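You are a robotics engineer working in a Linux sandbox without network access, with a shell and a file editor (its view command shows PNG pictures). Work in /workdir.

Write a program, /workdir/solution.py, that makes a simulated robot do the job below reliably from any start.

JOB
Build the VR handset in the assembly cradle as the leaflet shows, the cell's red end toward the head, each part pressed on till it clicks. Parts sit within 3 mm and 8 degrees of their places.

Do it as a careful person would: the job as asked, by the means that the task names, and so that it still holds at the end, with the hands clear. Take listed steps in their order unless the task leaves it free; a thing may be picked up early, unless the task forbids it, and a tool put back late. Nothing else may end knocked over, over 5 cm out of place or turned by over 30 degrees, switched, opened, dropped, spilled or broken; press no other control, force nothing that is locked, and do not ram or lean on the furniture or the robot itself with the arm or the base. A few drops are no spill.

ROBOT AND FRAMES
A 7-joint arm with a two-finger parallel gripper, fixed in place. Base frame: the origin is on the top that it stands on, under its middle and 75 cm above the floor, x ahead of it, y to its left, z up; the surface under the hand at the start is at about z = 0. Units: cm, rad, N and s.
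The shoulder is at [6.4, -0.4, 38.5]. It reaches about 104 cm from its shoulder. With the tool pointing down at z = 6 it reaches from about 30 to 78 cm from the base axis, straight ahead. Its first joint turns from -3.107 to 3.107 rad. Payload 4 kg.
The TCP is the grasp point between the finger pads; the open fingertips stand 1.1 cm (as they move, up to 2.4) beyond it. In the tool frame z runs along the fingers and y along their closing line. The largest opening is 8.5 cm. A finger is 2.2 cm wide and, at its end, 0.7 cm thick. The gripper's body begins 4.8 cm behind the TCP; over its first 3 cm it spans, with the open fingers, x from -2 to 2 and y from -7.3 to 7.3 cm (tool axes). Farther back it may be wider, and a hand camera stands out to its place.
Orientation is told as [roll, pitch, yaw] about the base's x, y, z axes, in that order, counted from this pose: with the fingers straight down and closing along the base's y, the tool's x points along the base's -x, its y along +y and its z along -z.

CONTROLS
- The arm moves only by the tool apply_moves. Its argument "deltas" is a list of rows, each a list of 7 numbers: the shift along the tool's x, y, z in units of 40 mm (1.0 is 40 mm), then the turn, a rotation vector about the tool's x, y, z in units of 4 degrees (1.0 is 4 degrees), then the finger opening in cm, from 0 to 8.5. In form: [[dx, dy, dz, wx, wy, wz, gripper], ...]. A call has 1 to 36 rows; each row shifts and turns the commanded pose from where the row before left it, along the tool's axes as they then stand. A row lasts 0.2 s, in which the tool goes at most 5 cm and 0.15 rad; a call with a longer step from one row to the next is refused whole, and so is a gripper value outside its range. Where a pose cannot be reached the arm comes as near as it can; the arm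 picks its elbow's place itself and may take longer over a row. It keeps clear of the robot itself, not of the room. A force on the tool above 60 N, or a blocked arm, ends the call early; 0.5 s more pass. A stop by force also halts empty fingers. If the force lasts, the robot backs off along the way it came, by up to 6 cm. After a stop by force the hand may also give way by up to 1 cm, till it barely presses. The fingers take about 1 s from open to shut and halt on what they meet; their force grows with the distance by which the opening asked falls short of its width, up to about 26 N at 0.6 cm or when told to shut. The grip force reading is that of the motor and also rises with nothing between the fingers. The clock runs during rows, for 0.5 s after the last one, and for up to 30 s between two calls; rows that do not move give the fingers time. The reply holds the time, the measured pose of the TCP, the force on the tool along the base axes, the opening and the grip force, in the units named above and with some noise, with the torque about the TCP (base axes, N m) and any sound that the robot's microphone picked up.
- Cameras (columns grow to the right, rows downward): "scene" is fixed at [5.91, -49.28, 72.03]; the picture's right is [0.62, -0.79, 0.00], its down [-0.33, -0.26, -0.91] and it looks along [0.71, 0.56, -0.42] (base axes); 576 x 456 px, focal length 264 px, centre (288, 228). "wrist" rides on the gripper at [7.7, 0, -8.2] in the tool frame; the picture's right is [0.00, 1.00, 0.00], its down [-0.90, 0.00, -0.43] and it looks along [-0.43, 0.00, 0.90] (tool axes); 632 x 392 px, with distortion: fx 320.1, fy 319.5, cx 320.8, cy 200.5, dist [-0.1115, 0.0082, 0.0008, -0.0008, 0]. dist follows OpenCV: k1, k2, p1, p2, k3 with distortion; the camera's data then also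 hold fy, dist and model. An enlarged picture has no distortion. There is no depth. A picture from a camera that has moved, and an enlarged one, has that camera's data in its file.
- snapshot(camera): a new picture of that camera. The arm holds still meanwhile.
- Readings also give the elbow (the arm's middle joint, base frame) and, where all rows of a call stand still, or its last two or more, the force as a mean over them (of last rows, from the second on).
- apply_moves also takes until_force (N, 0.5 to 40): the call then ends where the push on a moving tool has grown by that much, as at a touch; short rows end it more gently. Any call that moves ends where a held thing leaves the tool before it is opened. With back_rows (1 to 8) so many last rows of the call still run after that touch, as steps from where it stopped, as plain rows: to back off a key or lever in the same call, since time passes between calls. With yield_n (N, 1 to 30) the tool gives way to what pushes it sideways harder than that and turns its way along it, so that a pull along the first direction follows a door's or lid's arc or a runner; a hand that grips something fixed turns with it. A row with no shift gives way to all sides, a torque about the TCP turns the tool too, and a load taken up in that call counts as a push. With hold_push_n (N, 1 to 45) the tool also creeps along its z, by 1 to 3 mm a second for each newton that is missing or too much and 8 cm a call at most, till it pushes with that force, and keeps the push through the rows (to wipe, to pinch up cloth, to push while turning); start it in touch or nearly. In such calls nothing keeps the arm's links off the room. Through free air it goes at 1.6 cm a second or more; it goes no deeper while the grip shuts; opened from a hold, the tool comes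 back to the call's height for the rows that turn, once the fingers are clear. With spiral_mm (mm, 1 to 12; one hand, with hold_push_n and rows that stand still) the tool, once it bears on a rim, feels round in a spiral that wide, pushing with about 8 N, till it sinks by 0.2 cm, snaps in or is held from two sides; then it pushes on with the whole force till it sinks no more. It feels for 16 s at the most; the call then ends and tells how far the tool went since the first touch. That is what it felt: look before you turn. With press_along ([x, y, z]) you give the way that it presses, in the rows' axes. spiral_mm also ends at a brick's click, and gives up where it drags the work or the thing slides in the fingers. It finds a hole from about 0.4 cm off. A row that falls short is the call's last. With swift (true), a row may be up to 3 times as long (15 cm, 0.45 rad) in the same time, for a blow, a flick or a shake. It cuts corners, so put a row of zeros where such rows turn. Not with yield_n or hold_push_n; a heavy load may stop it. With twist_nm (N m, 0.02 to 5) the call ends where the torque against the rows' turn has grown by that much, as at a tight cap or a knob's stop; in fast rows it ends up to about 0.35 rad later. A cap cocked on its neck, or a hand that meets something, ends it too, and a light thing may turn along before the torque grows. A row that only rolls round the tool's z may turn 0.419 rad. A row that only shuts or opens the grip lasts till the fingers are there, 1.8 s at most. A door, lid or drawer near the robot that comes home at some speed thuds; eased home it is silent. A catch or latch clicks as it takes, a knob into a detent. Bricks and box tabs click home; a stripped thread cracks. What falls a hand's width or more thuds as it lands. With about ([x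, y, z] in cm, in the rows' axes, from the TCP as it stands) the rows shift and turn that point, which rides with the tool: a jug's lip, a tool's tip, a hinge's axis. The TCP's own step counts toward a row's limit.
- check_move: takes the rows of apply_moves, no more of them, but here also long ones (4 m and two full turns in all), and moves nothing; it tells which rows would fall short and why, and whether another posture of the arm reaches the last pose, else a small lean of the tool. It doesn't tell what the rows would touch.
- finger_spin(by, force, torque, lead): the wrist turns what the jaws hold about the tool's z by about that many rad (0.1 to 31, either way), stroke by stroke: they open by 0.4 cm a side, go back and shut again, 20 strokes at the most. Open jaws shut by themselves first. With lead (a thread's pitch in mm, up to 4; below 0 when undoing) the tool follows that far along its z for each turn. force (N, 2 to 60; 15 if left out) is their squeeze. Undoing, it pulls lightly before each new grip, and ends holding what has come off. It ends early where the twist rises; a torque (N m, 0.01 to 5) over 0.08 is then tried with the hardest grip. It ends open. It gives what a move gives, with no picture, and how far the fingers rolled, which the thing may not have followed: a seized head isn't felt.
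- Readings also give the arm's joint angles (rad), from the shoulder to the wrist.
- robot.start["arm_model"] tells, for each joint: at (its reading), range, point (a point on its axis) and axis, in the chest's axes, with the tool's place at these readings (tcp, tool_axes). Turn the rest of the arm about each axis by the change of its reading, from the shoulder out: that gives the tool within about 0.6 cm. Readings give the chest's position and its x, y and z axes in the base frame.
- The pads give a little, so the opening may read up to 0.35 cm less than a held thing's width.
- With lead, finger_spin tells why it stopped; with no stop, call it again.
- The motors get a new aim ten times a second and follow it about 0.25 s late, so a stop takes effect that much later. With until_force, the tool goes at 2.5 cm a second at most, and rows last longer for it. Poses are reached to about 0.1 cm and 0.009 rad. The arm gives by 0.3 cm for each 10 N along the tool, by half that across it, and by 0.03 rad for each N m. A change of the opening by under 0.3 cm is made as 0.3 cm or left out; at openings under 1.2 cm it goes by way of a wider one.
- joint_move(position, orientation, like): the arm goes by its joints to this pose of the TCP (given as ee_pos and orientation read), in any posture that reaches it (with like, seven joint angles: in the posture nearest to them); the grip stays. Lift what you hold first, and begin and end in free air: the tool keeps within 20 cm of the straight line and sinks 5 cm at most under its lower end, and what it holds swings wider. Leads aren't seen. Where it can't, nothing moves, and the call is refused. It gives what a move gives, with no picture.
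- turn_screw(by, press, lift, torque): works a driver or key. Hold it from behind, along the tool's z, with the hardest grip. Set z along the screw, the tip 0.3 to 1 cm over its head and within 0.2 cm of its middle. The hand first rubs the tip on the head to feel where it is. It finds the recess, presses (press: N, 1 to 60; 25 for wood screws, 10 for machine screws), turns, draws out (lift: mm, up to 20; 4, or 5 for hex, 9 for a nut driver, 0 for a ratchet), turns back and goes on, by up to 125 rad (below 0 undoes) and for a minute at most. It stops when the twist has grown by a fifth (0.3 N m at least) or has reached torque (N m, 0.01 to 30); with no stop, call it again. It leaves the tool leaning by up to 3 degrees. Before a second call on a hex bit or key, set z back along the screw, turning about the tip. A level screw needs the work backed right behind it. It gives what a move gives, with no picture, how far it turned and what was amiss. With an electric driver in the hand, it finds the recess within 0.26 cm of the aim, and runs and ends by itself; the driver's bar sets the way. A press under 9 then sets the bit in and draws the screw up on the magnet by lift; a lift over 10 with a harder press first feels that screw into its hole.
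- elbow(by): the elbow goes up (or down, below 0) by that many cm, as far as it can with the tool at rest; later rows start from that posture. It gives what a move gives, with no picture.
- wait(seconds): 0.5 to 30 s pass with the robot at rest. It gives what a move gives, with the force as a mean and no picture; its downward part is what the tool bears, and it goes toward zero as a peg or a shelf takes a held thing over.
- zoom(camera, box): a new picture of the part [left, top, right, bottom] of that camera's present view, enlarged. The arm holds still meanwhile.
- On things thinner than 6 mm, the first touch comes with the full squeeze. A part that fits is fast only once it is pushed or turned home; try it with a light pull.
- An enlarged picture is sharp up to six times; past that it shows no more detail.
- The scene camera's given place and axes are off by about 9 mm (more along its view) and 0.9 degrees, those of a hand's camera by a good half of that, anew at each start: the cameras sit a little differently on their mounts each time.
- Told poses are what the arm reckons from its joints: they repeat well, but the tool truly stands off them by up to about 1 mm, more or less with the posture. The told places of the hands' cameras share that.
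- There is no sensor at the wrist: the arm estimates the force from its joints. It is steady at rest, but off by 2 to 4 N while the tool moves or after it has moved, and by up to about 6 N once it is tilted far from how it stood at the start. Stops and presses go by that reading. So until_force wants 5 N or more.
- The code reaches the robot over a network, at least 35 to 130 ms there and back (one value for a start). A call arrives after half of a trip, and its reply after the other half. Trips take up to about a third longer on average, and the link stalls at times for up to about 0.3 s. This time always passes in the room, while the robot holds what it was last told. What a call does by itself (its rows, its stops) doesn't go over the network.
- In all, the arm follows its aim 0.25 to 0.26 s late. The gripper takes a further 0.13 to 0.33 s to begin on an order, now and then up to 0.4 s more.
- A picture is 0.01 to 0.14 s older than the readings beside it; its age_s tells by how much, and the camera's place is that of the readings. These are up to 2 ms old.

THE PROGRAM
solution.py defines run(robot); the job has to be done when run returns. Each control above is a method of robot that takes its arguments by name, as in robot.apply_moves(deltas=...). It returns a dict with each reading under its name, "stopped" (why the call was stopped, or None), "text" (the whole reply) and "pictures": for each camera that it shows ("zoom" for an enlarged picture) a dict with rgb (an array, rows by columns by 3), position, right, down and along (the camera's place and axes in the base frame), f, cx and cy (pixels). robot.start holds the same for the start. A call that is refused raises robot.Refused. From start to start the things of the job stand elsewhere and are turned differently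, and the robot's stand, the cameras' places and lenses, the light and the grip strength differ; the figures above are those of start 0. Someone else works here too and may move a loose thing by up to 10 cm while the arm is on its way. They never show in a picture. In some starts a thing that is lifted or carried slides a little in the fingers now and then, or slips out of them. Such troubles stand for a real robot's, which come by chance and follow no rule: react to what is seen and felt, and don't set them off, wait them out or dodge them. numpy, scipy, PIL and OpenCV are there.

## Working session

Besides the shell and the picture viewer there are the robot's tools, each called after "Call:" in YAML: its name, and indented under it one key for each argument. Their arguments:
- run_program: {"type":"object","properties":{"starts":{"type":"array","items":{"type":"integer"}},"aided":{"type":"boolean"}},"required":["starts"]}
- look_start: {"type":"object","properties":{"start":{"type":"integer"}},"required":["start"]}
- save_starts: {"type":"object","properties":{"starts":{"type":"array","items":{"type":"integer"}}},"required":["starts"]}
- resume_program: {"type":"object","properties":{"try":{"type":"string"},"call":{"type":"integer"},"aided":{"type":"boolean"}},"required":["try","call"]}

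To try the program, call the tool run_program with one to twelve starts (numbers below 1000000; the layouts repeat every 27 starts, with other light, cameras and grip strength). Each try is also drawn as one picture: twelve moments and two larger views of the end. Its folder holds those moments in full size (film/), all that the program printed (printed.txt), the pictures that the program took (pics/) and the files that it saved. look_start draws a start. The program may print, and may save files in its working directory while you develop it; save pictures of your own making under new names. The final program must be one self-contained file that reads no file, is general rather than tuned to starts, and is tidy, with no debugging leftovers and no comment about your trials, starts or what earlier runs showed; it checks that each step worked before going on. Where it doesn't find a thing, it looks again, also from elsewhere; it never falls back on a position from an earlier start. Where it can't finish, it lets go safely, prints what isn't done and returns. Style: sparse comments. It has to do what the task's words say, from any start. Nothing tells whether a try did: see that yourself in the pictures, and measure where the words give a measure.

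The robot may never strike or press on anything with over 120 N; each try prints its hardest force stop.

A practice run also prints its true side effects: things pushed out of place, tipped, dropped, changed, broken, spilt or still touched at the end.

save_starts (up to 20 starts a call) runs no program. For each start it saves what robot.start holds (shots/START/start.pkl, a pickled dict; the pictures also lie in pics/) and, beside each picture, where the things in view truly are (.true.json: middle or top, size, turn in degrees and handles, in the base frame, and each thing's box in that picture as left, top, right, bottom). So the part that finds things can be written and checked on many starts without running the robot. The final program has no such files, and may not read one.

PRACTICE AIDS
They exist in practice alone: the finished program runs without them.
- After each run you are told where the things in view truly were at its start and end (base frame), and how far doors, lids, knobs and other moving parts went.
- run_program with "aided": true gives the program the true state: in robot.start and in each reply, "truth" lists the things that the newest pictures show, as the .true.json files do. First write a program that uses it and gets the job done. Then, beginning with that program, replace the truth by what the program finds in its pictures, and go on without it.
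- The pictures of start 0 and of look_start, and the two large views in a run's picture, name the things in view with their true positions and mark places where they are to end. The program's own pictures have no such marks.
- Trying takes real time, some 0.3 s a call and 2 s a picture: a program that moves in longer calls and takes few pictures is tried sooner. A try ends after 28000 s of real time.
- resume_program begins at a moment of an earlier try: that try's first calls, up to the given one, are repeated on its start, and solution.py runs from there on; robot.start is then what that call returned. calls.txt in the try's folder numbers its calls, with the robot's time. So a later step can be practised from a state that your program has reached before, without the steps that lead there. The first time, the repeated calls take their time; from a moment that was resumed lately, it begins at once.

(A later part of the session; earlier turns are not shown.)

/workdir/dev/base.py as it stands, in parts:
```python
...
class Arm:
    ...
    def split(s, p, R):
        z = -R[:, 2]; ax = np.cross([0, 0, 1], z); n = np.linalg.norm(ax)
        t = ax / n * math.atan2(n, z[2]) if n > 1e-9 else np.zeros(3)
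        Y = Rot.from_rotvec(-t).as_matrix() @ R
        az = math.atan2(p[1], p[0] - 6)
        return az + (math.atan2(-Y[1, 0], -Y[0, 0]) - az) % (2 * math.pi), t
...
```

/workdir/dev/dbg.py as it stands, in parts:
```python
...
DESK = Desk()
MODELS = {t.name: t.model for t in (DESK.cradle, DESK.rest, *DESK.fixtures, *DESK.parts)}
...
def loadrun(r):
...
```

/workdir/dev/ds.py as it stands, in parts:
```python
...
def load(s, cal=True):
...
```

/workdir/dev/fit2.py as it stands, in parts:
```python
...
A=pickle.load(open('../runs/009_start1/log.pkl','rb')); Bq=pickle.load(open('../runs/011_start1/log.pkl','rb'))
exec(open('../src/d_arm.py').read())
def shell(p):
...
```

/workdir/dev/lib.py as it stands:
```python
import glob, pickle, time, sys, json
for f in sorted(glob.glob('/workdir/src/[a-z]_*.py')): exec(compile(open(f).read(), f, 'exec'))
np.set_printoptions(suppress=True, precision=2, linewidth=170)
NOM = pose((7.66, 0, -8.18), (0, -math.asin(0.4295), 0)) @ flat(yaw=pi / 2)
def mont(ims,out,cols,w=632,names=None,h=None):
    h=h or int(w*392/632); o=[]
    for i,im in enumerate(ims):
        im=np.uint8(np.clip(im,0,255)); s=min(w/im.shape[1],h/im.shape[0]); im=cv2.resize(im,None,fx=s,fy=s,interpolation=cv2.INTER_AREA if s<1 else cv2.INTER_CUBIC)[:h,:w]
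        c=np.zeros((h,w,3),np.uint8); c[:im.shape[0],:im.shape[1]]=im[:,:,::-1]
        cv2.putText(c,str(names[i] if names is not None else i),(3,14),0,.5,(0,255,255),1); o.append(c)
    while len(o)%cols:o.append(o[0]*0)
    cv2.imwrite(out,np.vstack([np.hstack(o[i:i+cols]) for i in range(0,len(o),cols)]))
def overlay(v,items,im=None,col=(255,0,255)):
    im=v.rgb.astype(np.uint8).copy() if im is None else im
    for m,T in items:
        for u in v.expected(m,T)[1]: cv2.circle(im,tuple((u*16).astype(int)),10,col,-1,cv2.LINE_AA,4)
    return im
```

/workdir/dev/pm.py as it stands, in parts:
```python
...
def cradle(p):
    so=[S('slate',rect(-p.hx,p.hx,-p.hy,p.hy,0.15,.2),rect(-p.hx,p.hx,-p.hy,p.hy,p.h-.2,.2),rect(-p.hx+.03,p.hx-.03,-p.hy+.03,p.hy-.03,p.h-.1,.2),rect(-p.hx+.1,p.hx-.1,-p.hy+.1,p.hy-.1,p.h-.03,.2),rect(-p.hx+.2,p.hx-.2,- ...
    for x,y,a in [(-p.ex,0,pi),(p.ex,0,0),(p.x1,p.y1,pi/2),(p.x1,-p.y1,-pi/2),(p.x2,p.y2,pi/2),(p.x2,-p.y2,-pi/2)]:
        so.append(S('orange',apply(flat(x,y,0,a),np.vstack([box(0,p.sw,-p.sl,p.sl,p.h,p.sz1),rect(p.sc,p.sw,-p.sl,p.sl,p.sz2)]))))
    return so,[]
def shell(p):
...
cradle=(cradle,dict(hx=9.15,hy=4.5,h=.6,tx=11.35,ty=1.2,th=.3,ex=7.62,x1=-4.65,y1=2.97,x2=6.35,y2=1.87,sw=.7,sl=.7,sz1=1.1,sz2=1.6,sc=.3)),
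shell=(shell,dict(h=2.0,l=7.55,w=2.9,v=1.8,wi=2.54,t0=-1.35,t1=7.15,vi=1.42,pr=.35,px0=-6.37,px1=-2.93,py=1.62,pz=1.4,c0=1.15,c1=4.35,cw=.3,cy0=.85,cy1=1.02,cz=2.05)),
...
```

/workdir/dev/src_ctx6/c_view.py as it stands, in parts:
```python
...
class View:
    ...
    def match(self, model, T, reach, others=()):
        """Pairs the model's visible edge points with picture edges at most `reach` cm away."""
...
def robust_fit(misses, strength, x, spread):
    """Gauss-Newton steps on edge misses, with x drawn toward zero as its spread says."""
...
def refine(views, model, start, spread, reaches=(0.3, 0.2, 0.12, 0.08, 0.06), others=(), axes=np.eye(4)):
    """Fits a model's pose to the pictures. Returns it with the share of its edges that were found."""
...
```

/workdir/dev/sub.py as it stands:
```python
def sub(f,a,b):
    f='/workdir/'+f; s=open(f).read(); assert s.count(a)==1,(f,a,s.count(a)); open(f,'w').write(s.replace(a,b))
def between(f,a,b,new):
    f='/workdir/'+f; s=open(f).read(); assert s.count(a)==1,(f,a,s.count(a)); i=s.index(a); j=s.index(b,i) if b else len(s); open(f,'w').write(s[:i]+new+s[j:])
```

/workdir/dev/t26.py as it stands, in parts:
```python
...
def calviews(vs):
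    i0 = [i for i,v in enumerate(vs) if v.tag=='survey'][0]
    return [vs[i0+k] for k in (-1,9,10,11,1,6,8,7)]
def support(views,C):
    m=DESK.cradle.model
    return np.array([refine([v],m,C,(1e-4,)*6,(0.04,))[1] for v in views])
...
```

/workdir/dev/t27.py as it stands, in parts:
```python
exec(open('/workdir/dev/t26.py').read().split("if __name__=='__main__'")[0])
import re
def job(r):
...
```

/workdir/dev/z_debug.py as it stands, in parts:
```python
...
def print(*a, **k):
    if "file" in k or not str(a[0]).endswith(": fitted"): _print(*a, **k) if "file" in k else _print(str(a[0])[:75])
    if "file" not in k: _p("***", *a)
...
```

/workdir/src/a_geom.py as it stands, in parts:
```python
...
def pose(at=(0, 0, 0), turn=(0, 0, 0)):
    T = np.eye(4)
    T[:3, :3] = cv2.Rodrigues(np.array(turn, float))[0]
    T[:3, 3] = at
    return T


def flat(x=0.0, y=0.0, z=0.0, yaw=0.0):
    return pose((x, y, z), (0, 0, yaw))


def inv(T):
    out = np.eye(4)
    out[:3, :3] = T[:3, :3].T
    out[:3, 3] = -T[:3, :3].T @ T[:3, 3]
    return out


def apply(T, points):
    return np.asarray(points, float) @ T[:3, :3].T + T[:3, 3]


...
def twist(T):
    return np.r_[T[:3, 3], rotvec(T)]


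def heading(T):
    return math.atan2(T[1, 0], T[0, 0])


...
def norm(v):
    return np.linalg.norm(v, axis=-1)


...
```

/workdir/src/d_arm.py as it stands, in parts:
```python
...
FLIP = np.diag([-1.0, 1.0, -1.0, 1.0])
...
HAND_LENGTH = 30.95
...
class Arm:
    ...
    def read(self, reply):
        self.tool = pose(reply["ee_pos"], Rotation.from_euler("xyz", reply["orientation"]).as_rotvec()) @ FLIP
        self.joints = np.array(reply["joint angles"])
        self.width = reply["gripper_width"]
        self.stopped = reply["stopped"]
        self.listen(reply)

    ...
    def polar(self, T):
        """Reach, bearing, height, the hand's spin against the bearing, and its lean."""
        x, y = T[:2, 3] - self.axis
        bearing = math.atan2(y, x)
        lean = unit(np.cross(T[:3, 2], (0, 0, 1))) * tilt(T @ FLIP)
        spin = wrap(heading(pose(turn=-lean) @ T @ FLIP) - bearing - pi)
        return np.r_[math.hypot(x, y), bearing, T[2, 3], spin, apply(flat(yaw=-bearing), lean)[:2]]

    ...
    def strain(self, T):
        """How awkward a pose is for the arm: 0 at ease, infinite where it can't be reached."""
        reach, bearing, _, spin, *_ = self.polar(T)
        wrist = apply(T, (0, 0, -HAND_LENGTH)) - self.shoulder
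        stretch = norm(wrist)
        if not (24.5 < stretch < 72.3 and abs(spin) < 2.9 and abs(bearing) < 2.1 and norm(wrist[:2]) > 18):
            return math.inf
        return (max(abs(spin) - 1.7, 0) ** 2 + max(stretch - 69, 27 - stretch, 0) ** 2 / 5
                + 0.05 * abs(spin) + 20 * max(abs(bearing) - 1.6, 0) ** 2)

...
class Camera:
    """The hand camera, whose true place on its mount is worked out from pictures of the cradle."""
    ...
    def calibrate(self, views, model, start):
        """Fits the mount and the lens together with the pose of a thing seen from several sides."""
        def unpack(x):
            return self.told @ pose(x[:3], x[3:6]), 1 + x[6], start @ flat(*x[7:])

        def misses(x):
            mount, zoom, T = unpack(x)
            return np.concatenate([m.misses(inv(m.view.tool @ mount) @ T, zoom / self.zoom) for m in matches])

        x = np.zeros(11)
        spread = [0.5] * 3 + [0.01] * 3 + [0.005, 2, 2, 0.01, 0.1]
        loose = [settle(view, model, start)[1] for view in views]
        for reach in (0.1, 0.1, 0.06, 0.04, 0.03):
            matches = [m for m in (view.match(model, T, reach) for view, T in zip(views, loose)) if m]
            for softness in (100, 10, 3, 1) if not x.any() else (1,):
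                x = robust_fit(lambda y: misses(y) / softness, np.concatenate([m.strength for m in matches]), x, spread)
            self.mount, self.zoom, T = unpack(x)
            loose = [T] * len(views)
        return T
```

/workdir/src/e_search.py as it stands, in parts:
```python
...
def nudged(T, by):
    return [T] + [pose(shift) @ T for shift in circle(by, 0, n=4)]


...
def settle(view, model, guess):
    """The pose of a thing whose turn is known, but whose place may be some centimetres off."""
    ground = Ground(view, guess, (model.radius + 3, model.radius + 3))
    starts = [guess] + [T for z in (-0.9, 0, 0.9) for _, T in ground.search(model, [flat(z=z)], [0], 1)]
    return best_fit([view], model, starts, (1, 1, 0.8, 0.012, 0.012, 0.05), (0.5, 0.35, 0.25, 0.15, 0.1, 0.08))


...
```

```bash
cd /workdir && cat dev/t26.py; python3 dev/t27.py 064_96 064_90 064_92; grep -h " cal " runs/064_start9[0-6]/trace.txt; ls runs | tail -3
```

```text
exec(open('/workdir/dev/dbg.py').read().split("if __name__")[0])
import os
def calviews(vs):
    i0 = [i for i,v in enumerate(vs) if v.tag=='survey'][0]
    return [vs[i0+k] for k in (-1,9,10,11,1,6,8,7)]
def support(views,C):
    m=DESK.cradle.model
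    return np.array([refine([v],m,C,(1e-4,)*6,(0.04,))[1] for v in views])
def job(r):
    try: vs,o,C = loadrun(r); views=calviews(vs)
    except Exception as e: return
    return r, support(views,C)
if __name__=='__main__':
    rs=[os.path.basename(os.path.dirname(p)).replace('start','') for p in sorted(glob.glob('runs/*/dbg.pkl'))]
    out=sorted((x for x in map(job,rs) if x),key=lambda x:x[1][:4].min())
    for r,s in out[:8]: print(r,s)
    print(len(out),np.median([s for r,s in out],axis=0))
    vs,o,C=loadrun('064_96'); mont([overlay(v,[(DESK.cradle.model,C)]) for v in calviews(vs)[:4]],'view/a.png',2,632)
Still running in the background as job /tmp/bash_jobs.1000/08d251408751 (pid 9163).
```

```bash
cd /workdir && ps aux --sort=-%cpu | head -8; kill -- -$(cat /tmp/bash_jobs.1000/08d251408751/pid); cat /tmp/bash_jobs.1000/08d251408751/stderr | tail; cat dev/dbg.py | head -40; ls runs | tail -3
```

```text
USER       PID %CPU %MEM    VSZ   RSS TTY      STAT START   TIME COMMAND
root        51  1.9  0.0      0     0 ?        S    08:22  10:45 [kswapd0]
root         1  0.3  0.3  66432 14316 ?        S<Ll 08:22   1:57 /process_api --firecracker-init --addr 0.0.0.0:2024 --max-ws-buffer-size 32768 --block-local-connections --log-vsock-port 5002 --control-vsock-port 5001 --listen-vsock-port 2024 --tcp-readiness-only --auth-required
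root      9066  0.2  0.0      0     0 ?        I    17:23   0:02 [kworker/0:1-virtio_vsock]
root      9185  0.1  0.0      0     0 ?        I    17:43   0:00 [kdamond.0]
exec(open('/workdir/dev/lib.py').read())
class Opt: pass
DESK = Desk()
MODELS = {t.name: t.model for t in (DESK.cradle, DESK.rest, *DESK.fixtures, *DESK.parts)}
PARTS = {t.name: t for t in DESK.parts}
def rundir(r):
    g = sorted(glob.glob(f'/workdir/runs/*_start{r}')) if '_' not in str(r) else glob.glob(f'/workdir/runs/{r.split("_")[0]}*_start{r.split("_")[1]}')
    return g[-1]
def loadrun(r):
    LOG, told, mount, zoom, desk, cradle = pickle.load(open(rundir(r) + '/dbg.pkl', 'rb'))
    o = Opt(); o.told, o.mount, o.zoom, o.desk = told, mount, zoom, desk
    vs = []
    for L in LOG:
        v = View(dict(rgb=cv2.imdecode(L['jpg'], 1), f=L['f'], cx=L['cx'], cy=L['cy']), L['tool'], o)
        v.blockers.append((finger_model(round(L['width'], 1)), L['tool'], 0.08))
        v.tag, v.fits, v.width, v.t = L['tag'], L['fits'], L['width'], L['t']; vs.append(v)
    return vs, o, cradle
if __name__ == '__main__':
    # dbg.py cols width run:n,n,n ...   (n followed by r: raw)
    ims, names = [], []
    for a in sys.argv[3:]:
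        r, ns = a.split(':'); vs, o, C = loadrun(r)
        for n in ns.split(','):
            v = vs[int(n.rstrip('r'))]; im = np.uint8(v.rgb).copy()
            if not n.endswith('r'):
                fits = [f for f in v.fits if f[0] in MODELS and f[2] is not None][-2:]
                for (name, rating, T), col in zip(fits[::-1], ((255, 0, 255), (0, 255, 0))):
                    overlay(v, [(MODELS[name], T)], im, col)
            ims.append(im); names.append(f'{r}#{n} {v.tag} t{v.t:.0f}')
    mont(ims, '/workdir/view/a.png', int(sys.argv[1]), int(sys.argv[2]), names)
064_start97
064_start98
064_start99
```

```bash
cd /workdir && free -m | head -2; df -h . | tail -1; pgrep -af python | head; cat > dev/t28.py <<'E'
exec(open('/workdir/dev/t27.py').read().split("if __name__=='__main__':")[0].replace("\"if __name__=='__main__'\"","\"if __name__==\""))
import time
for r in sys.argv[1:]:
    t=time.time(); print(*job(r), round(time.time()-t))
E
timeout 200 python3 dev/t28.py 064_96 064_90; grep -h " cal " runs/064_start9[0-6]/trace.txt
```

```text
               total        used        free      shared  buff/cache   available
Mem:            3984         319        3711          13         156        3665
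/dev/vda        252G  4.6G   77G   6% /
064_96 -0.005 [-0.03  0.26] [-0.01 -0.    0.02] [0.02 0.03 0.24 0.08 0.08 0.05 0.04 0.02] [0.66 0.63 0.31 0.5 ] 5
064_90 0.03 [0.07 0.07] [ 0. -0.  0.] [0.03 0.01 0.15 0.05 0.02 0.06 0.05 0.01] [0.57 0.81 0.44 0.62] 2
  30 cal [45.11 23.39 -0.  ] y0.0 t0.0 [-0.14  0.13 -0.83  0.36 -0.34 -0.24] 1.0027
  32 cal [ 41.47 -15.26   0.  ] y-45.0 t0.0 [-0.53  0.41  0.43  0.28  0.07  0.12] 0.9991
  28 cal [45.19 28.56  0.  ] y-0.0 t0.0 [ 0.37  0.28 -0.11 -0.32  0.36  0.13] 1.0018
  29 cal [40.2  28.52  0.  ] y-0.0 t0.0 [ 0.06  0.51 -0.1  -0.94  0.04  0.43] 1.0034
  31 cal [45.31 18.36 -0.  ] y0.1 t0.0 [-0.72 -0.11 -0.69 -0.58 -0.01  0.81] 1.0058
```

```bash
cd /workdir && cat > dev/t29.py <<'E'
exec(open('/workdir/dev/t26.py').read().split("if __name__=='__main__'")[0])
r=sys.argv[1]
vs,o,C=loadrun(r); views=calviews(vs); m=DESK.cradle.model
print(twist(inv(o.told)@o.mount)*[1,1,1,57,57,57], o.zoom)
for v in views:
    T,s=refine([v],m,C,(.3,.3,.001,.0001,.0001,.01),(.5,.3,.2,.1,.06,.04))
    print(v.tag, (inv(C)@v.tool)[:3,3], round(heading(inv(C)@v.tool@FLIP),2), 'res',twist(inv(C)@T)*[1,1,1,57,57,57], round(s,2), support([v],C))
mont([overlay(v,[(m,C)]) for v in views[:4]],'view/a.png',2,632)
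E
rm -f view/a.png; timeout 200 python3 dev/t29.py 064_96; head -5 runs/064_start96/trace.txt; sed -n 1,32p runs/064_start96/calls.txt | cut -c1-160
```

```text
[-0.72 -0.11 -0.69 -0.58 -0.01  0.81] 1.0057891063503699
find_cradle [ 5.11 -6.58 44.03] -2.88 res [-0.01 -0.02 -0.   -0.   -0.   -0.21] 0.71 [0.66]
survey [ 0.45 -3.57 15.99] 1.58 res [-0.01  0.02 -0.    0.    0.    0.04] 0.74 [0.65]
survey [ 3.44 -2.61 15.04] 2.68 res [ 0.03  0.23  0.    0.   -0.    0.06] 0.69 [0.31]
survey [-2.55 -3.68  9.93] 1.22 res [-0.08 -0.01  0.    0.   -0.    0.13] 0.75 [0.5]
survey [-18.94   6.33  41.97] 1.72 res [ 0.08 -0.03  0.    0.   -0.   -0.05] 0.71 [0.68]
survey [16.92 -4.41 42.09] 1.58 res [ 0.05 -0.01  0.    0.   -0.   -0.19] 0.74 [0.71]
survey [ 0.45 -2.67 42.07] 1.58 res [-0.01  0.04  0.    0.   -0.   -0.09] 0.7 [0.68]
survey [ 0.45 -2.67 42.07] 1.58 res [ 0.02 -0.01 -0.    0.    0.   -0.11] 0.59 [0.55]
  31 cal [45.31 18.36 -0.  ] y0.1 t0.0 [-0.72 -0.11 -0.69 -0.58 -0.01  0.81] 1.0058
  31 map_fixtures #10 leaflet 0.22 [10.05 52.79 -0.  ] y-0.8 t0.0
  31 map_fixtures #10 leaflet 0.29 [ 1.73 52.9   0.  ] y-0.8 t0.0
  31 map_fixtures #10 leaflet 0.15 [37.26 19.89 -0.  ] y-4.0 t0.1
  31 map_fixtures #10 leaflet 0.21 [35.54 20.01  0.  ] y-1.0 t0.0
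1 0.0 s snapshot
2 2.0 s apply_moves
3 7.6 s apply_moves
4 7.7 s zoom
5 8.0 s zoom
6 12.2 s apply_moves
7 12.3 s zoom
8 12.4 s zoom
9 15.3 s apply_moves
10 15.4 s zoom
11 17.2 s apply_moves
12 17.2 s zoom
13 19.0 s apply_moves
14 19.1 s zoom
15 21.0 s apply_moves
16 21.1 s zoom
17 21.2 s zoom
18 23.0 s apply_moves
19 23.0 s zoom
20 23.1 s zoom
21 25.3 s apply_moves
22 25.4 s zoom
23 28.0 s apply_moves
24 28.0 s zoom
25 31.0 s apply_moves
26 31.1 s zoom
27 44.9 s apply_moves
28 45.0 s zoom
29 47.7 s apply_moves
30 49.9 s elbow
31 50.0 s zoom
32 59.6 s apply_moves
```

View /workdir/view/a.png

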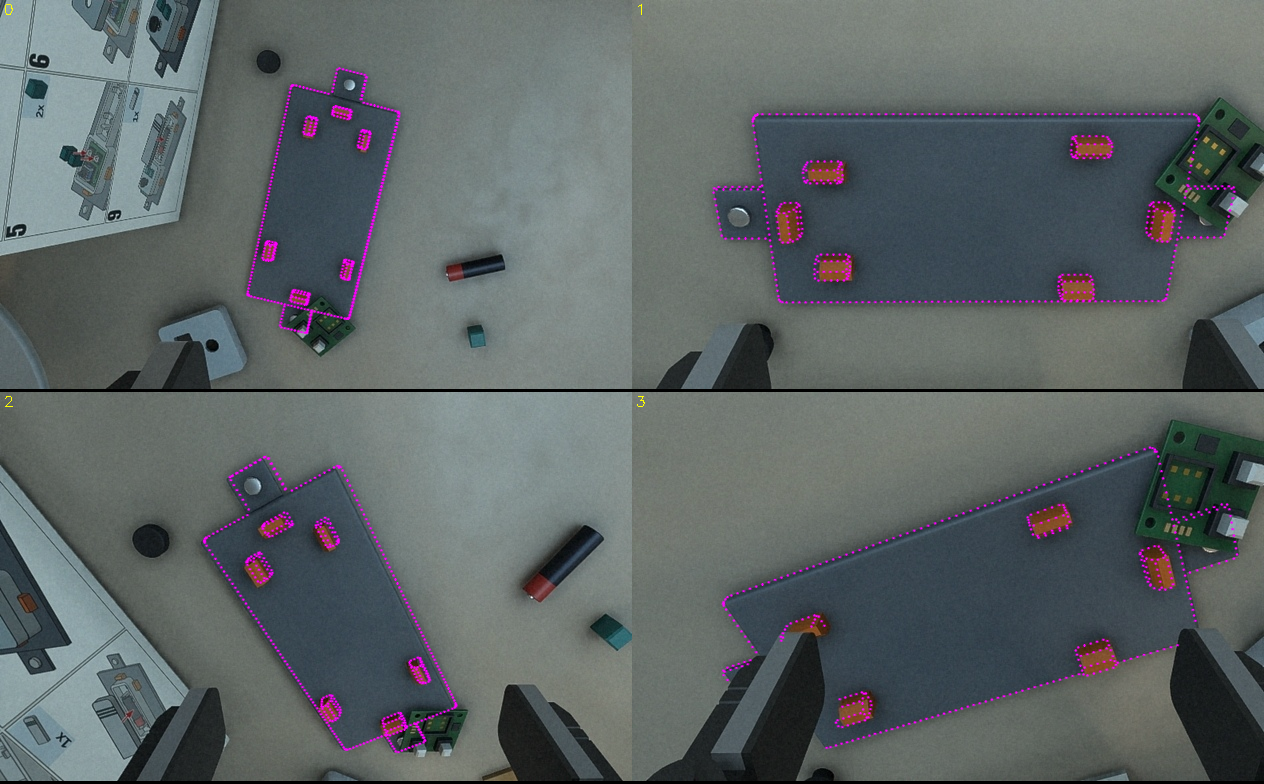

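```bash
cd /workdir && ls runs/*/dbg.pkl | wc -l; cat > dev/t30.py <<'E'
exec(open('/workdir/dev/t26.py').read().split("if __name__=='__main__'")[0])
cv2.setNumThreads(1)
def calibrate2(self, views, model, start, soft=(100,10), rounds=3, last=None):
    def unpack(x):
        return self.told @ pose(x[:3], x[3:6]), 1 + x[6], start @ flat(*x[7:])
    def misses(x):
        mount, zoom, T = unpack(x)
        return np.concatenate([m.misses(inv(m.view.tool @ mount) @ T, zoom / self.zoom) for m in matches])
    x = np.zeros(11)
    spread = [0.5] * 3 + [0.01] * 3 + [0.005, 2, 2, 0.01, 0.1]
    seen = [settle(view, model, start)[1] for view in views]
    for k in range(rounds):
        pairs = [(view.match(model, T, 0.05), T) for view, T in zip(views, seen)]
        matches = [m for m, _ in pairs if m]
        strength = np.concatenate([m.strength / (1 + m.misses(inv(m.view.camera) @ T) ** 2) for m, T in pairs if m])
        for softness in soft:
            x = robust_fit(lambda y: misses(y) / softness, strength * softness/last, x, spread)
        self.mount, self.zoom, T = unpack(x)
        seen = [refine([view], model, T, (0.3, 0.3, 0.01, 0.001, 0.001, 0.01), (0.3, 0.2, 0.1, 0.06, 0.04))[0] for view in views]
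    return T
VAR={'old':lambda c,*a: Camera.calibrate(c,*a),'s10':lambda c,*a: calibrate2(c,*a,soft=(100,10),last=1),'s10w':lambda c,*a: calibrate2(c,*a,soft=(100,10),last=4),'s3':lambda c,*a: calibrate2(c,*a,soft=(100,10,3),last=2)}
def job(r):
    try: vs,o,C = loadrun(r); views=calviews(vs); assert all(v.tag=='survey' for v in views[1:])
    except Exception as e: return
    al=[v for v in vs if v.tag=='align' and v.fits and v.fits[-1][0] in ('board','module','plate','cover','shell')][:7]
    if len(al)<2: return
    out={}
    for name,f in VAR.items():
        cam=Camera.__new__(Camera); cam.told=cam.mount=o.told; cam.zoom=1.; cam.desk=o.desk
        for v in vs: v.optics=cam
        m=DESK.cradle.model; start=settle(views[0],m,C)[1]; start=flat(*start[:2,3],0,heading(start))
        T=f(cam,views,m,start)
        res=[(inv(T)@refine([v],m,T,(.3,.3,.001,.0001,.0001,.001),(.3,.2,.1,.06,.04))[0])[:2,3] for v in views[1:4]]
        ys=[];sh=[]
        for v in al:
            n,rt,H=max(v.fits,key=lambda f:f[1]); H=v.tool@cam.mount@inv(o.mount)@inv(v.tool)@H
            H,s=max((refine([v],MODELS[n],K,(.2,.3,.01,.005,.01,.02),axes=v.tool) for K in nudged(H,.2)),key=lambda f:f[1])
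            if s>.55: ys.append((inv(v.tool)@H)[1,3]) if abs((inv(v.tool)@H)[1,3])<.5 else None
            if n!='shell':
                N=T@DESK.shell.seat
                S,s=max((refine([v],DESK.shell.model,K,(.2,.2,.005,.001,.001,.005),(.2,.12,.08,.06),[(MODELS[n],H,.05)]) for K in nudged(N,.2)),key=lambda f:f[1])
                if s>.4: sh.append((inv(N)@S)[:2,3])
        out[name]=np.r_[np.median(ys) if ys else 0, np.median(sh,axis=0) if sh else (0,0), norm(np.array(res)).max()]
    return out
if __name__=='__main__':
    rs=[os.path.basename(os.path.dirname(p)).replace('start','') for p in sorted(glob.glob('runs/*/dbg.pkl'))]
    rs=list({r.split('_')[1]:r for r in rs}.values())[::-1][int(sys.argv[1])::2][:24]
    R={}
    for r in rs:
        x=job(r)
        if x: R[r]=x
    pickle.dump(R,open(f'/tmp/cal{sys.argv[1]}.pkl','wb'))
E
cat > dev/t30s.py <<'E'
import pickle, numpy as np
np.set_printoptions(suppress=True, precision=3, linewidth=200)
R={**pickle.load(open('/tmp/cal0.pkl','rb')),**pickle.load(open('/tmp/cal1.pkl','rb'))}
print(len(R))
for n in next(iter(R.values())):
    A=np.array([x[n] for x in R.values()]); print(n,'rms',np.sqrt((A**2).mean(0)),'max',abs(A).max(0),[list(R)[k] for k in abs(A).argmax(0)])
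for r in ('064_96','064_90'): print(r,R.get(r))
E
export OMP_NUM_THREADS=1 OPENBLAS_NUM_THREADS=1; (timeout 550 python3 dev/t30.py 0 & timeout 550 python3 dev/t30.py 1; wait); python3 dev/t30s.py
```

```text
62
0Traceback (most recent call last):
  File "/workdir/dev/t30s.py", line 5, in <module>
    for n in next(iter(R.values())):
             ~~~~^^^^^^^^^^^^^^^^^^
StopIteration
```

```bash
cd /workdir && python3 - <<'E'
import sys; sys.argv=['x']
exec(open('/workdir/dev/t30.py').read().split("if __name__=='__main__':\n    rs")[0])
vs,o,C=loadrun('064_90'); print([v.tag for v in calviews(vs)]); print([(v.tag,[f[0] for f in v.fits][-1:]) for v in vs if v.tag=='align'][:12])
import traceback
print(job('064_90'))
E
ls runs/*/dbg.pkl | tail -3; ls -la /tmp/cal*.pkl
```

```text
['find_cradle', 'survey', 'survey', 'survey', 'survey', 'survey', 'survey', 'survey']
[('align', ['lower shell']), ('align', ['circuit board']), ('align', ['stick module']), ('align', ['first key'])]
None
runs/064_start97/dbg.pkl
runs/064_start98/dbg.pkl
runs/064_start99/dbg.pkl
-rw-r--r-- 1 agent agent 5 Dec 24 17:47 /tmp/cal0.pkl
-rw-r--r-- 1 agent agent 5 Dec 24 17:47 /tmp/cal1.pkl
```

```bash
cd /workdir && sed -i "s/v.fits\[-1\]\[0\] in ('board','module','plate','cover','shell')/v.fits[-1][0].split()[-1] in ('board','module','plate','cover','shell')/; s/if n!='shell'/if 'shell' not in n/" dev/t30.py; export OMP_NUM_THREADS=1 OPENBLAS_NUM_THREADS=1; time (timeout 570 python3 dev/t30.py 0 & timeout 570 python3 dev/t30.py 1; wait); python3 dev/t30s.py
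```

```text
35
old rms [0.041 0.051 0.061 0.054] max [0.201 0.102 0.262 0.237] ['064_96', '026_76', '064_96', '064_96']
s10 rms [0.022 0.051 0.042 0.027] max [0.05  0.089 0.107 0.07 ] ['025_60', '061_20', '061_21', '064_96']
s10w rms [0.021 0.049 0.043 0.028] max [0.048 0.092 0.107 0.074] ['025_60', '026_72', '061_21', '064_96']
s3 rms [0.022 0.05  0.042 0.028] max [0.053 0.088 0.105 0.077] ['025_60', '064_92', '061_21', '064_90']
064_96 {'old': array([-0.201, -0.018,  0.262,  0.237]), 's10': array([0.009, 0.064, 0.024, 0.07 ]), 's10w': array([-0.002,  0.048,  0.017,  0.074]), 's3': array([-0.005,  0.056,  0.033,  0.075])}
064_90 {'old': array([0.041, 0.07 , 0.017, 0.15 ]), 's10': array([ 0.006, -0.045, -0.027,  0.063]), 's10w': array([ 0.016, -0.026, -0.024,  0.071]), 's3': array([ 0.013, -0.037, -0.018,  0.077])}
real	3m2.717s
user	5m32.568s
sys	0m12.325s
```

```bash
cd /workdir && python3 - <<'E'
exec(open('dev/sub.py').read())
between('src/d_arm.py','        loose = [settle(view, model, start)[1] for view in views]',None,'''        seen = [settle(view, model, start)[1] for view in views]
        for _ in range(3):
            matches = {match: T for view, T in zip(views, seen) if (match := view.match(model, T, 0.05))}
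            trust = np.concatenate([m.strength / (1 + m.misses(inv(m.view.camera) @ T) ** 2) for m, T in matches.items()])
            for softness in (100, 10):
                x = robust_fit(lambda y: misses(y) / softness, trust * softness / 2, x, spread)
            self.mount, self.zoom, T = unpack(x)
            seen = [refine([view], model, T, (0.3, 0.3, 0.01, 0.001, 0.001, 0.01), (0.3, 0.2, 0.1, 0.06, 0.04))[0]
                    for view in views]
        return T
''')
sub('src/d_arm.py','''        reach, bearing, _, spin, *_ = self.polar(T)
        wrist = apply(T, (0, 0, -HAND_LENGTH)) - self.shoulder
''','''        _, bearing, _, spin, sideways, outward = self.polar(T)
        wrist = apply(T, (0, 0, -HAND_LENGTH)) - self.shoulder
''')
E
grep -h -B3 -A2 OUTOFREACH runs/064_start9[37]/trace.txt | cut -c1-200 | head -30; grep -h " at \[" runs/06[34]_start*/trace.txt | python3 -c "
import sys,re,numpy as np
R=[]
for l in sys.stdin:
    a=re.findall(r'\[(.*?)\]',l); R.append([float(x) for x in a[0].split()+a[1].split()])
R=np.array(R); np.save('/tmp/pj.npy',R); np.set_printoptions(suppress=True,precision=2,linewidth=200)
print(len(R)); k=np.argsort(-abs(R[:,10])); print(R[k[:12]]); k=np.argsort(-abs(R[:,12])); print(R[k[:8]])"
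```

```text
  284 aim_grasp #54 stick module 0.90 [43.15 17.66  0.81] y-153.8 t90.0 d [-0.01  0.03 -0.04 -0.2  -0.02 -0.06]
  287 pick feel left 0.05 z2.76 F[0.7, 1.2, -0.6] w3.08 g0.1 CLICK
  289 set_grip z2.76 F[0.7, 1.3, -0.4] w1.6 g26.7 CLICK   
  299 go z5.56 F[0.8, 1.8, 0.5] w1.6 g27.1 CLICK   OUTOFREACH
  299 *** stick module: the arm fell short of a pose
  299 set_grip z5.56 F[0.8, 1.8, 0.5] w1.6 g26.6 CLICK   
  301 go z5.39 F[0.5, 1.1, 0.0] w1.6 g26.6 CLICK   OUTOFREACH
  303 let_go feel left 0.10 z3.09 F[2.2, 1.1, 1.4] w1.6 g26.1 CLICK
  304 set_grip z3.09 F[2.1, 1.1, 1.5] w2.58 g0.0 CLICK   
  305 let_go z4.06 F[2.3, 0.9, -0.7] w2.58 g0.0 CLICK   OUTOFREACH
  308 *** stick module: the arm fell short of a pose
  313 look at [42.25  0.4  30.71 -0.4   0.   -0.  ] j [ 0.09  0.41 -0.42  1.72  0.19  1.05 -0.58]
--
  437 aim_grasp #57 second key 0.94 [29.2  35.85  0.65] y84.9 t90.3 d [-0.02  0.03 -0.09 -0.02  0.28 -0.  ]
  441 pick feel left 0.05 z2.80 F[-1.2, -0.1, -1.7] w2.7 g0.0 CLICK
  442 set_grip z2.80 F[-1.2, -0.2, -1.6] w1.29 g36.4 CLICK   
  450 go z5.75 F[-4.1, -1.5, -1.5] w1.29 g36.5 CLICK   OUTOFREACH
  450 *** second key: the arm fell short of a pose
  451 set_grip z5.74 F[-4.1, -1.6, -1.5] w1.29 g36.5 CLICK   
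  452 go z5.77 F[-3.3, -1.8, -2.1] w1.29 g36.5 CLICK   OUTOFREACH
  455 let_go feel left 0.08 z2.53 F[-2.0, -1.1, -1.0] w1.29 g37.1 CLICK
  456 set_grip z2.58 F[-2.4, 0.1, 1.1] w2.32 g0.1 CLICK   
  457 let_go z3.08 F[-2.0, 0.0, -2.1] w2.32 g0.1 CLICK   OUTOFREACH
  460 *** second key: the arm fell short of a pose
  464 look at [39.48  0.27 30.68  0.25  0.   -0.  ] j [ 0.73  0.34  0.62  1.84 -0.23  1.03  0.5 ]
1775
[[38.02  0.71 15.87  1.38 -0.29  0.06  1.32  0.68  0.55  1.99  3.05 -0.65 -1.83]
 [38.44  0.69 11.4   1.4  -0.59  0.1   1.55  0.99  0.72  1.88  3.05 -0.72 -1.98]
 [14.59 -0.52 29.13  0.    0.    0.3   0.97  0.17  1.7   2.34  3.03 -1.12 -2.84]
 [65.22 -0.04 30.69  0.04 -0.   -0.    0.02  0.93  0.18  0.7   3.   -1.51 -3.04]
 [28.75  0.51 30.62  0.01  0.   -0.    1.52  0.12  1.13  2.15  3.   -0.94 -2.94]
 [45.24 -0.05 30.67  0.05 -0.    0.    0.2   0.45  0.38  1.65  2.97 -1.09 -2.92]
 [37.11  0.63 11.66 -0.1   0.03  0.3   0.72  0.79  0.18  1.81  2.95 -0.86 -3.04]
 [62.94  0.42 29.64  0.1   0.03 -0.3   0.51  0.64  0.18  1.36  2.94 -0.86 -2.88]
 [37.38  0.66 12.09  1.43 -0.29  0.04  1.3   0.77  0.59  2.04  2.91 -0.53 -1.67]
 [36.06  0.4  21.97  1.62 -0.   -0.12  0.67  0.34  0.34  2.19  2.91 -0.52 -1.27]
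 [39.18  0.68 11.82 -0.16  0.09  0.59  0.77  1.02  0.26  1.41  2.89 -1.35 -3.05]
 [38.51  0.74 30.69  0.83  0.    0.    1.31  0.34  0.76  1.87  2.87 -1.03 -2.01]]
[[49.91  0.94 16.47 -2.5   0.35 -0.49  0.18  0.81 -0.68  2.09  0.91 -0.01 -3.08]
 [36.05  1.15  6.89 -1.15 -0.54 -0.25  1.96  0.96  0.42  2.25  1.37  0.26 -3.07]
 [39.17  1.34 29.03 -0.29  0.09  0.29  1.68  0.58  0.63  1.61  2.8  -1.38 -3.06]
 [38.24  0.61 15.63 -1.14  0.54  0.25  0.9   1.09  1.07  1.76  2.07 -1.64 -3.06]
 [35.69  0.78 12.37 -1.3  -0.    0.    1.56  1.78  2.02  2.18  1.66 -2.05 -3.06]
 [38.85  0.86 30.63 -0.86  0.   -0.    1.79  0.85  1.68  1.87  2.29 -1.46 -3.06]
 [54.04  0.58 30.63 -0.58 -0.    0.01  1.19  0.96  1.41  1.32  2.2  -1.58 -3.06]
 [40.03  0.88 10.56 -1.38  0.55  0.1   1.27  1.52  1.5   1.85  1.64 -2.05 -3.06]]
```

```bash
cd /workdir && python3 - <<'E'
import numpy as np
np.set_printoptions(suppress=True,precision=2,linewidth=200)
R=np.load('/tmp/pj.npy'); k=(abs(R[:,8])<0.7)&(abs(R[:,10])<1.9)&(np.hypot(R[:,4],R[:,5])>0.25)&(R[:,11]>0); A=R[k]; print(len(A))
for s4 in (1,-1):
  for s5 in (1,-1):
    for c in (0.35,0.6,0.9):
        sw=np.arctan2(s4*A[:,4],s5*A[:,5]+c); e=A[:,12]-A[:,3]-sw; print(s4,s5,c,e.std().round(2),np.median(abs(e)).round(2))
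k=np.argsort(-abs(A[:,4]))[:10]; print(A[k])
E
```

```text
467
1 1 0.35 0.43 0.25
1 1 0.6 0.32 0.19
1 1 0.9 0.34 0.17
1 -1 0.35 0.96 0.54
1 -1 0.6 0.62 0.3
1 -1 0.9 0.43 0.21
-1 1 0.35 1.34 1.22
-1 1 0.6 1.14 0.98
-1 1 0.9 1.0 0.85
-1 -1 0.35 1.54 1.67
-1 -1 0.6 1.2 1.34
-1 -1 0.9 1.0 0.99
[[36.87 -0.83  5.17  1.61  1.07  0.04 -1.74  1.35 -0.45  1.65 -0.4   0.97  2.61]
 [43.83 -0.78  4.23  1.56  1.07 -0.01 -1.41  1.33 -0.13  1.47 -0.79  1.19  2.76]
 [52.42  0.09  4.35  1.48  1.07 -0.09 -0.5   1.39 -0.17  1.24 -0.83  1.23  2.58]
 [43.87 -0.78  5.23  1.57  1.07  0.   -1.38  1.31 -0.06  1.48 -0.84  1.25  2.8 ]
 [56.6  -0.13 10.82  1.7   1.06  0.14 -0.7   1.45 -0.43  0.85 -0.46  1.49  2.26]
 [44.19 -0.01  4.57  1.58  1.05  0.01 -0.67  1.33 -0.2   1.46 -0.71  1.16  2.7 ]
 [37.42  0.26  5.19  1.31  1.04 -0.28 -0.63  1.29 -0.24  1.87 -0.92  0.88  2.99]
 [36.36  0.52  5.06 -1.3  -1.03 -0.29  1.42  1.27  0.23  1.92  0.95  0.87 -3.03]
 [36.38 -0.5   5.16  1.28  1.03 -0.3  -1.43  1.29 -0.25  1.92 -0.94  0.84  3.03]
 [49.1  -0.49  5.19  1.27  1.02 -0.32 -1.11  1.29 -0.08  1.59 -1.12  1.09  2.83]]
```

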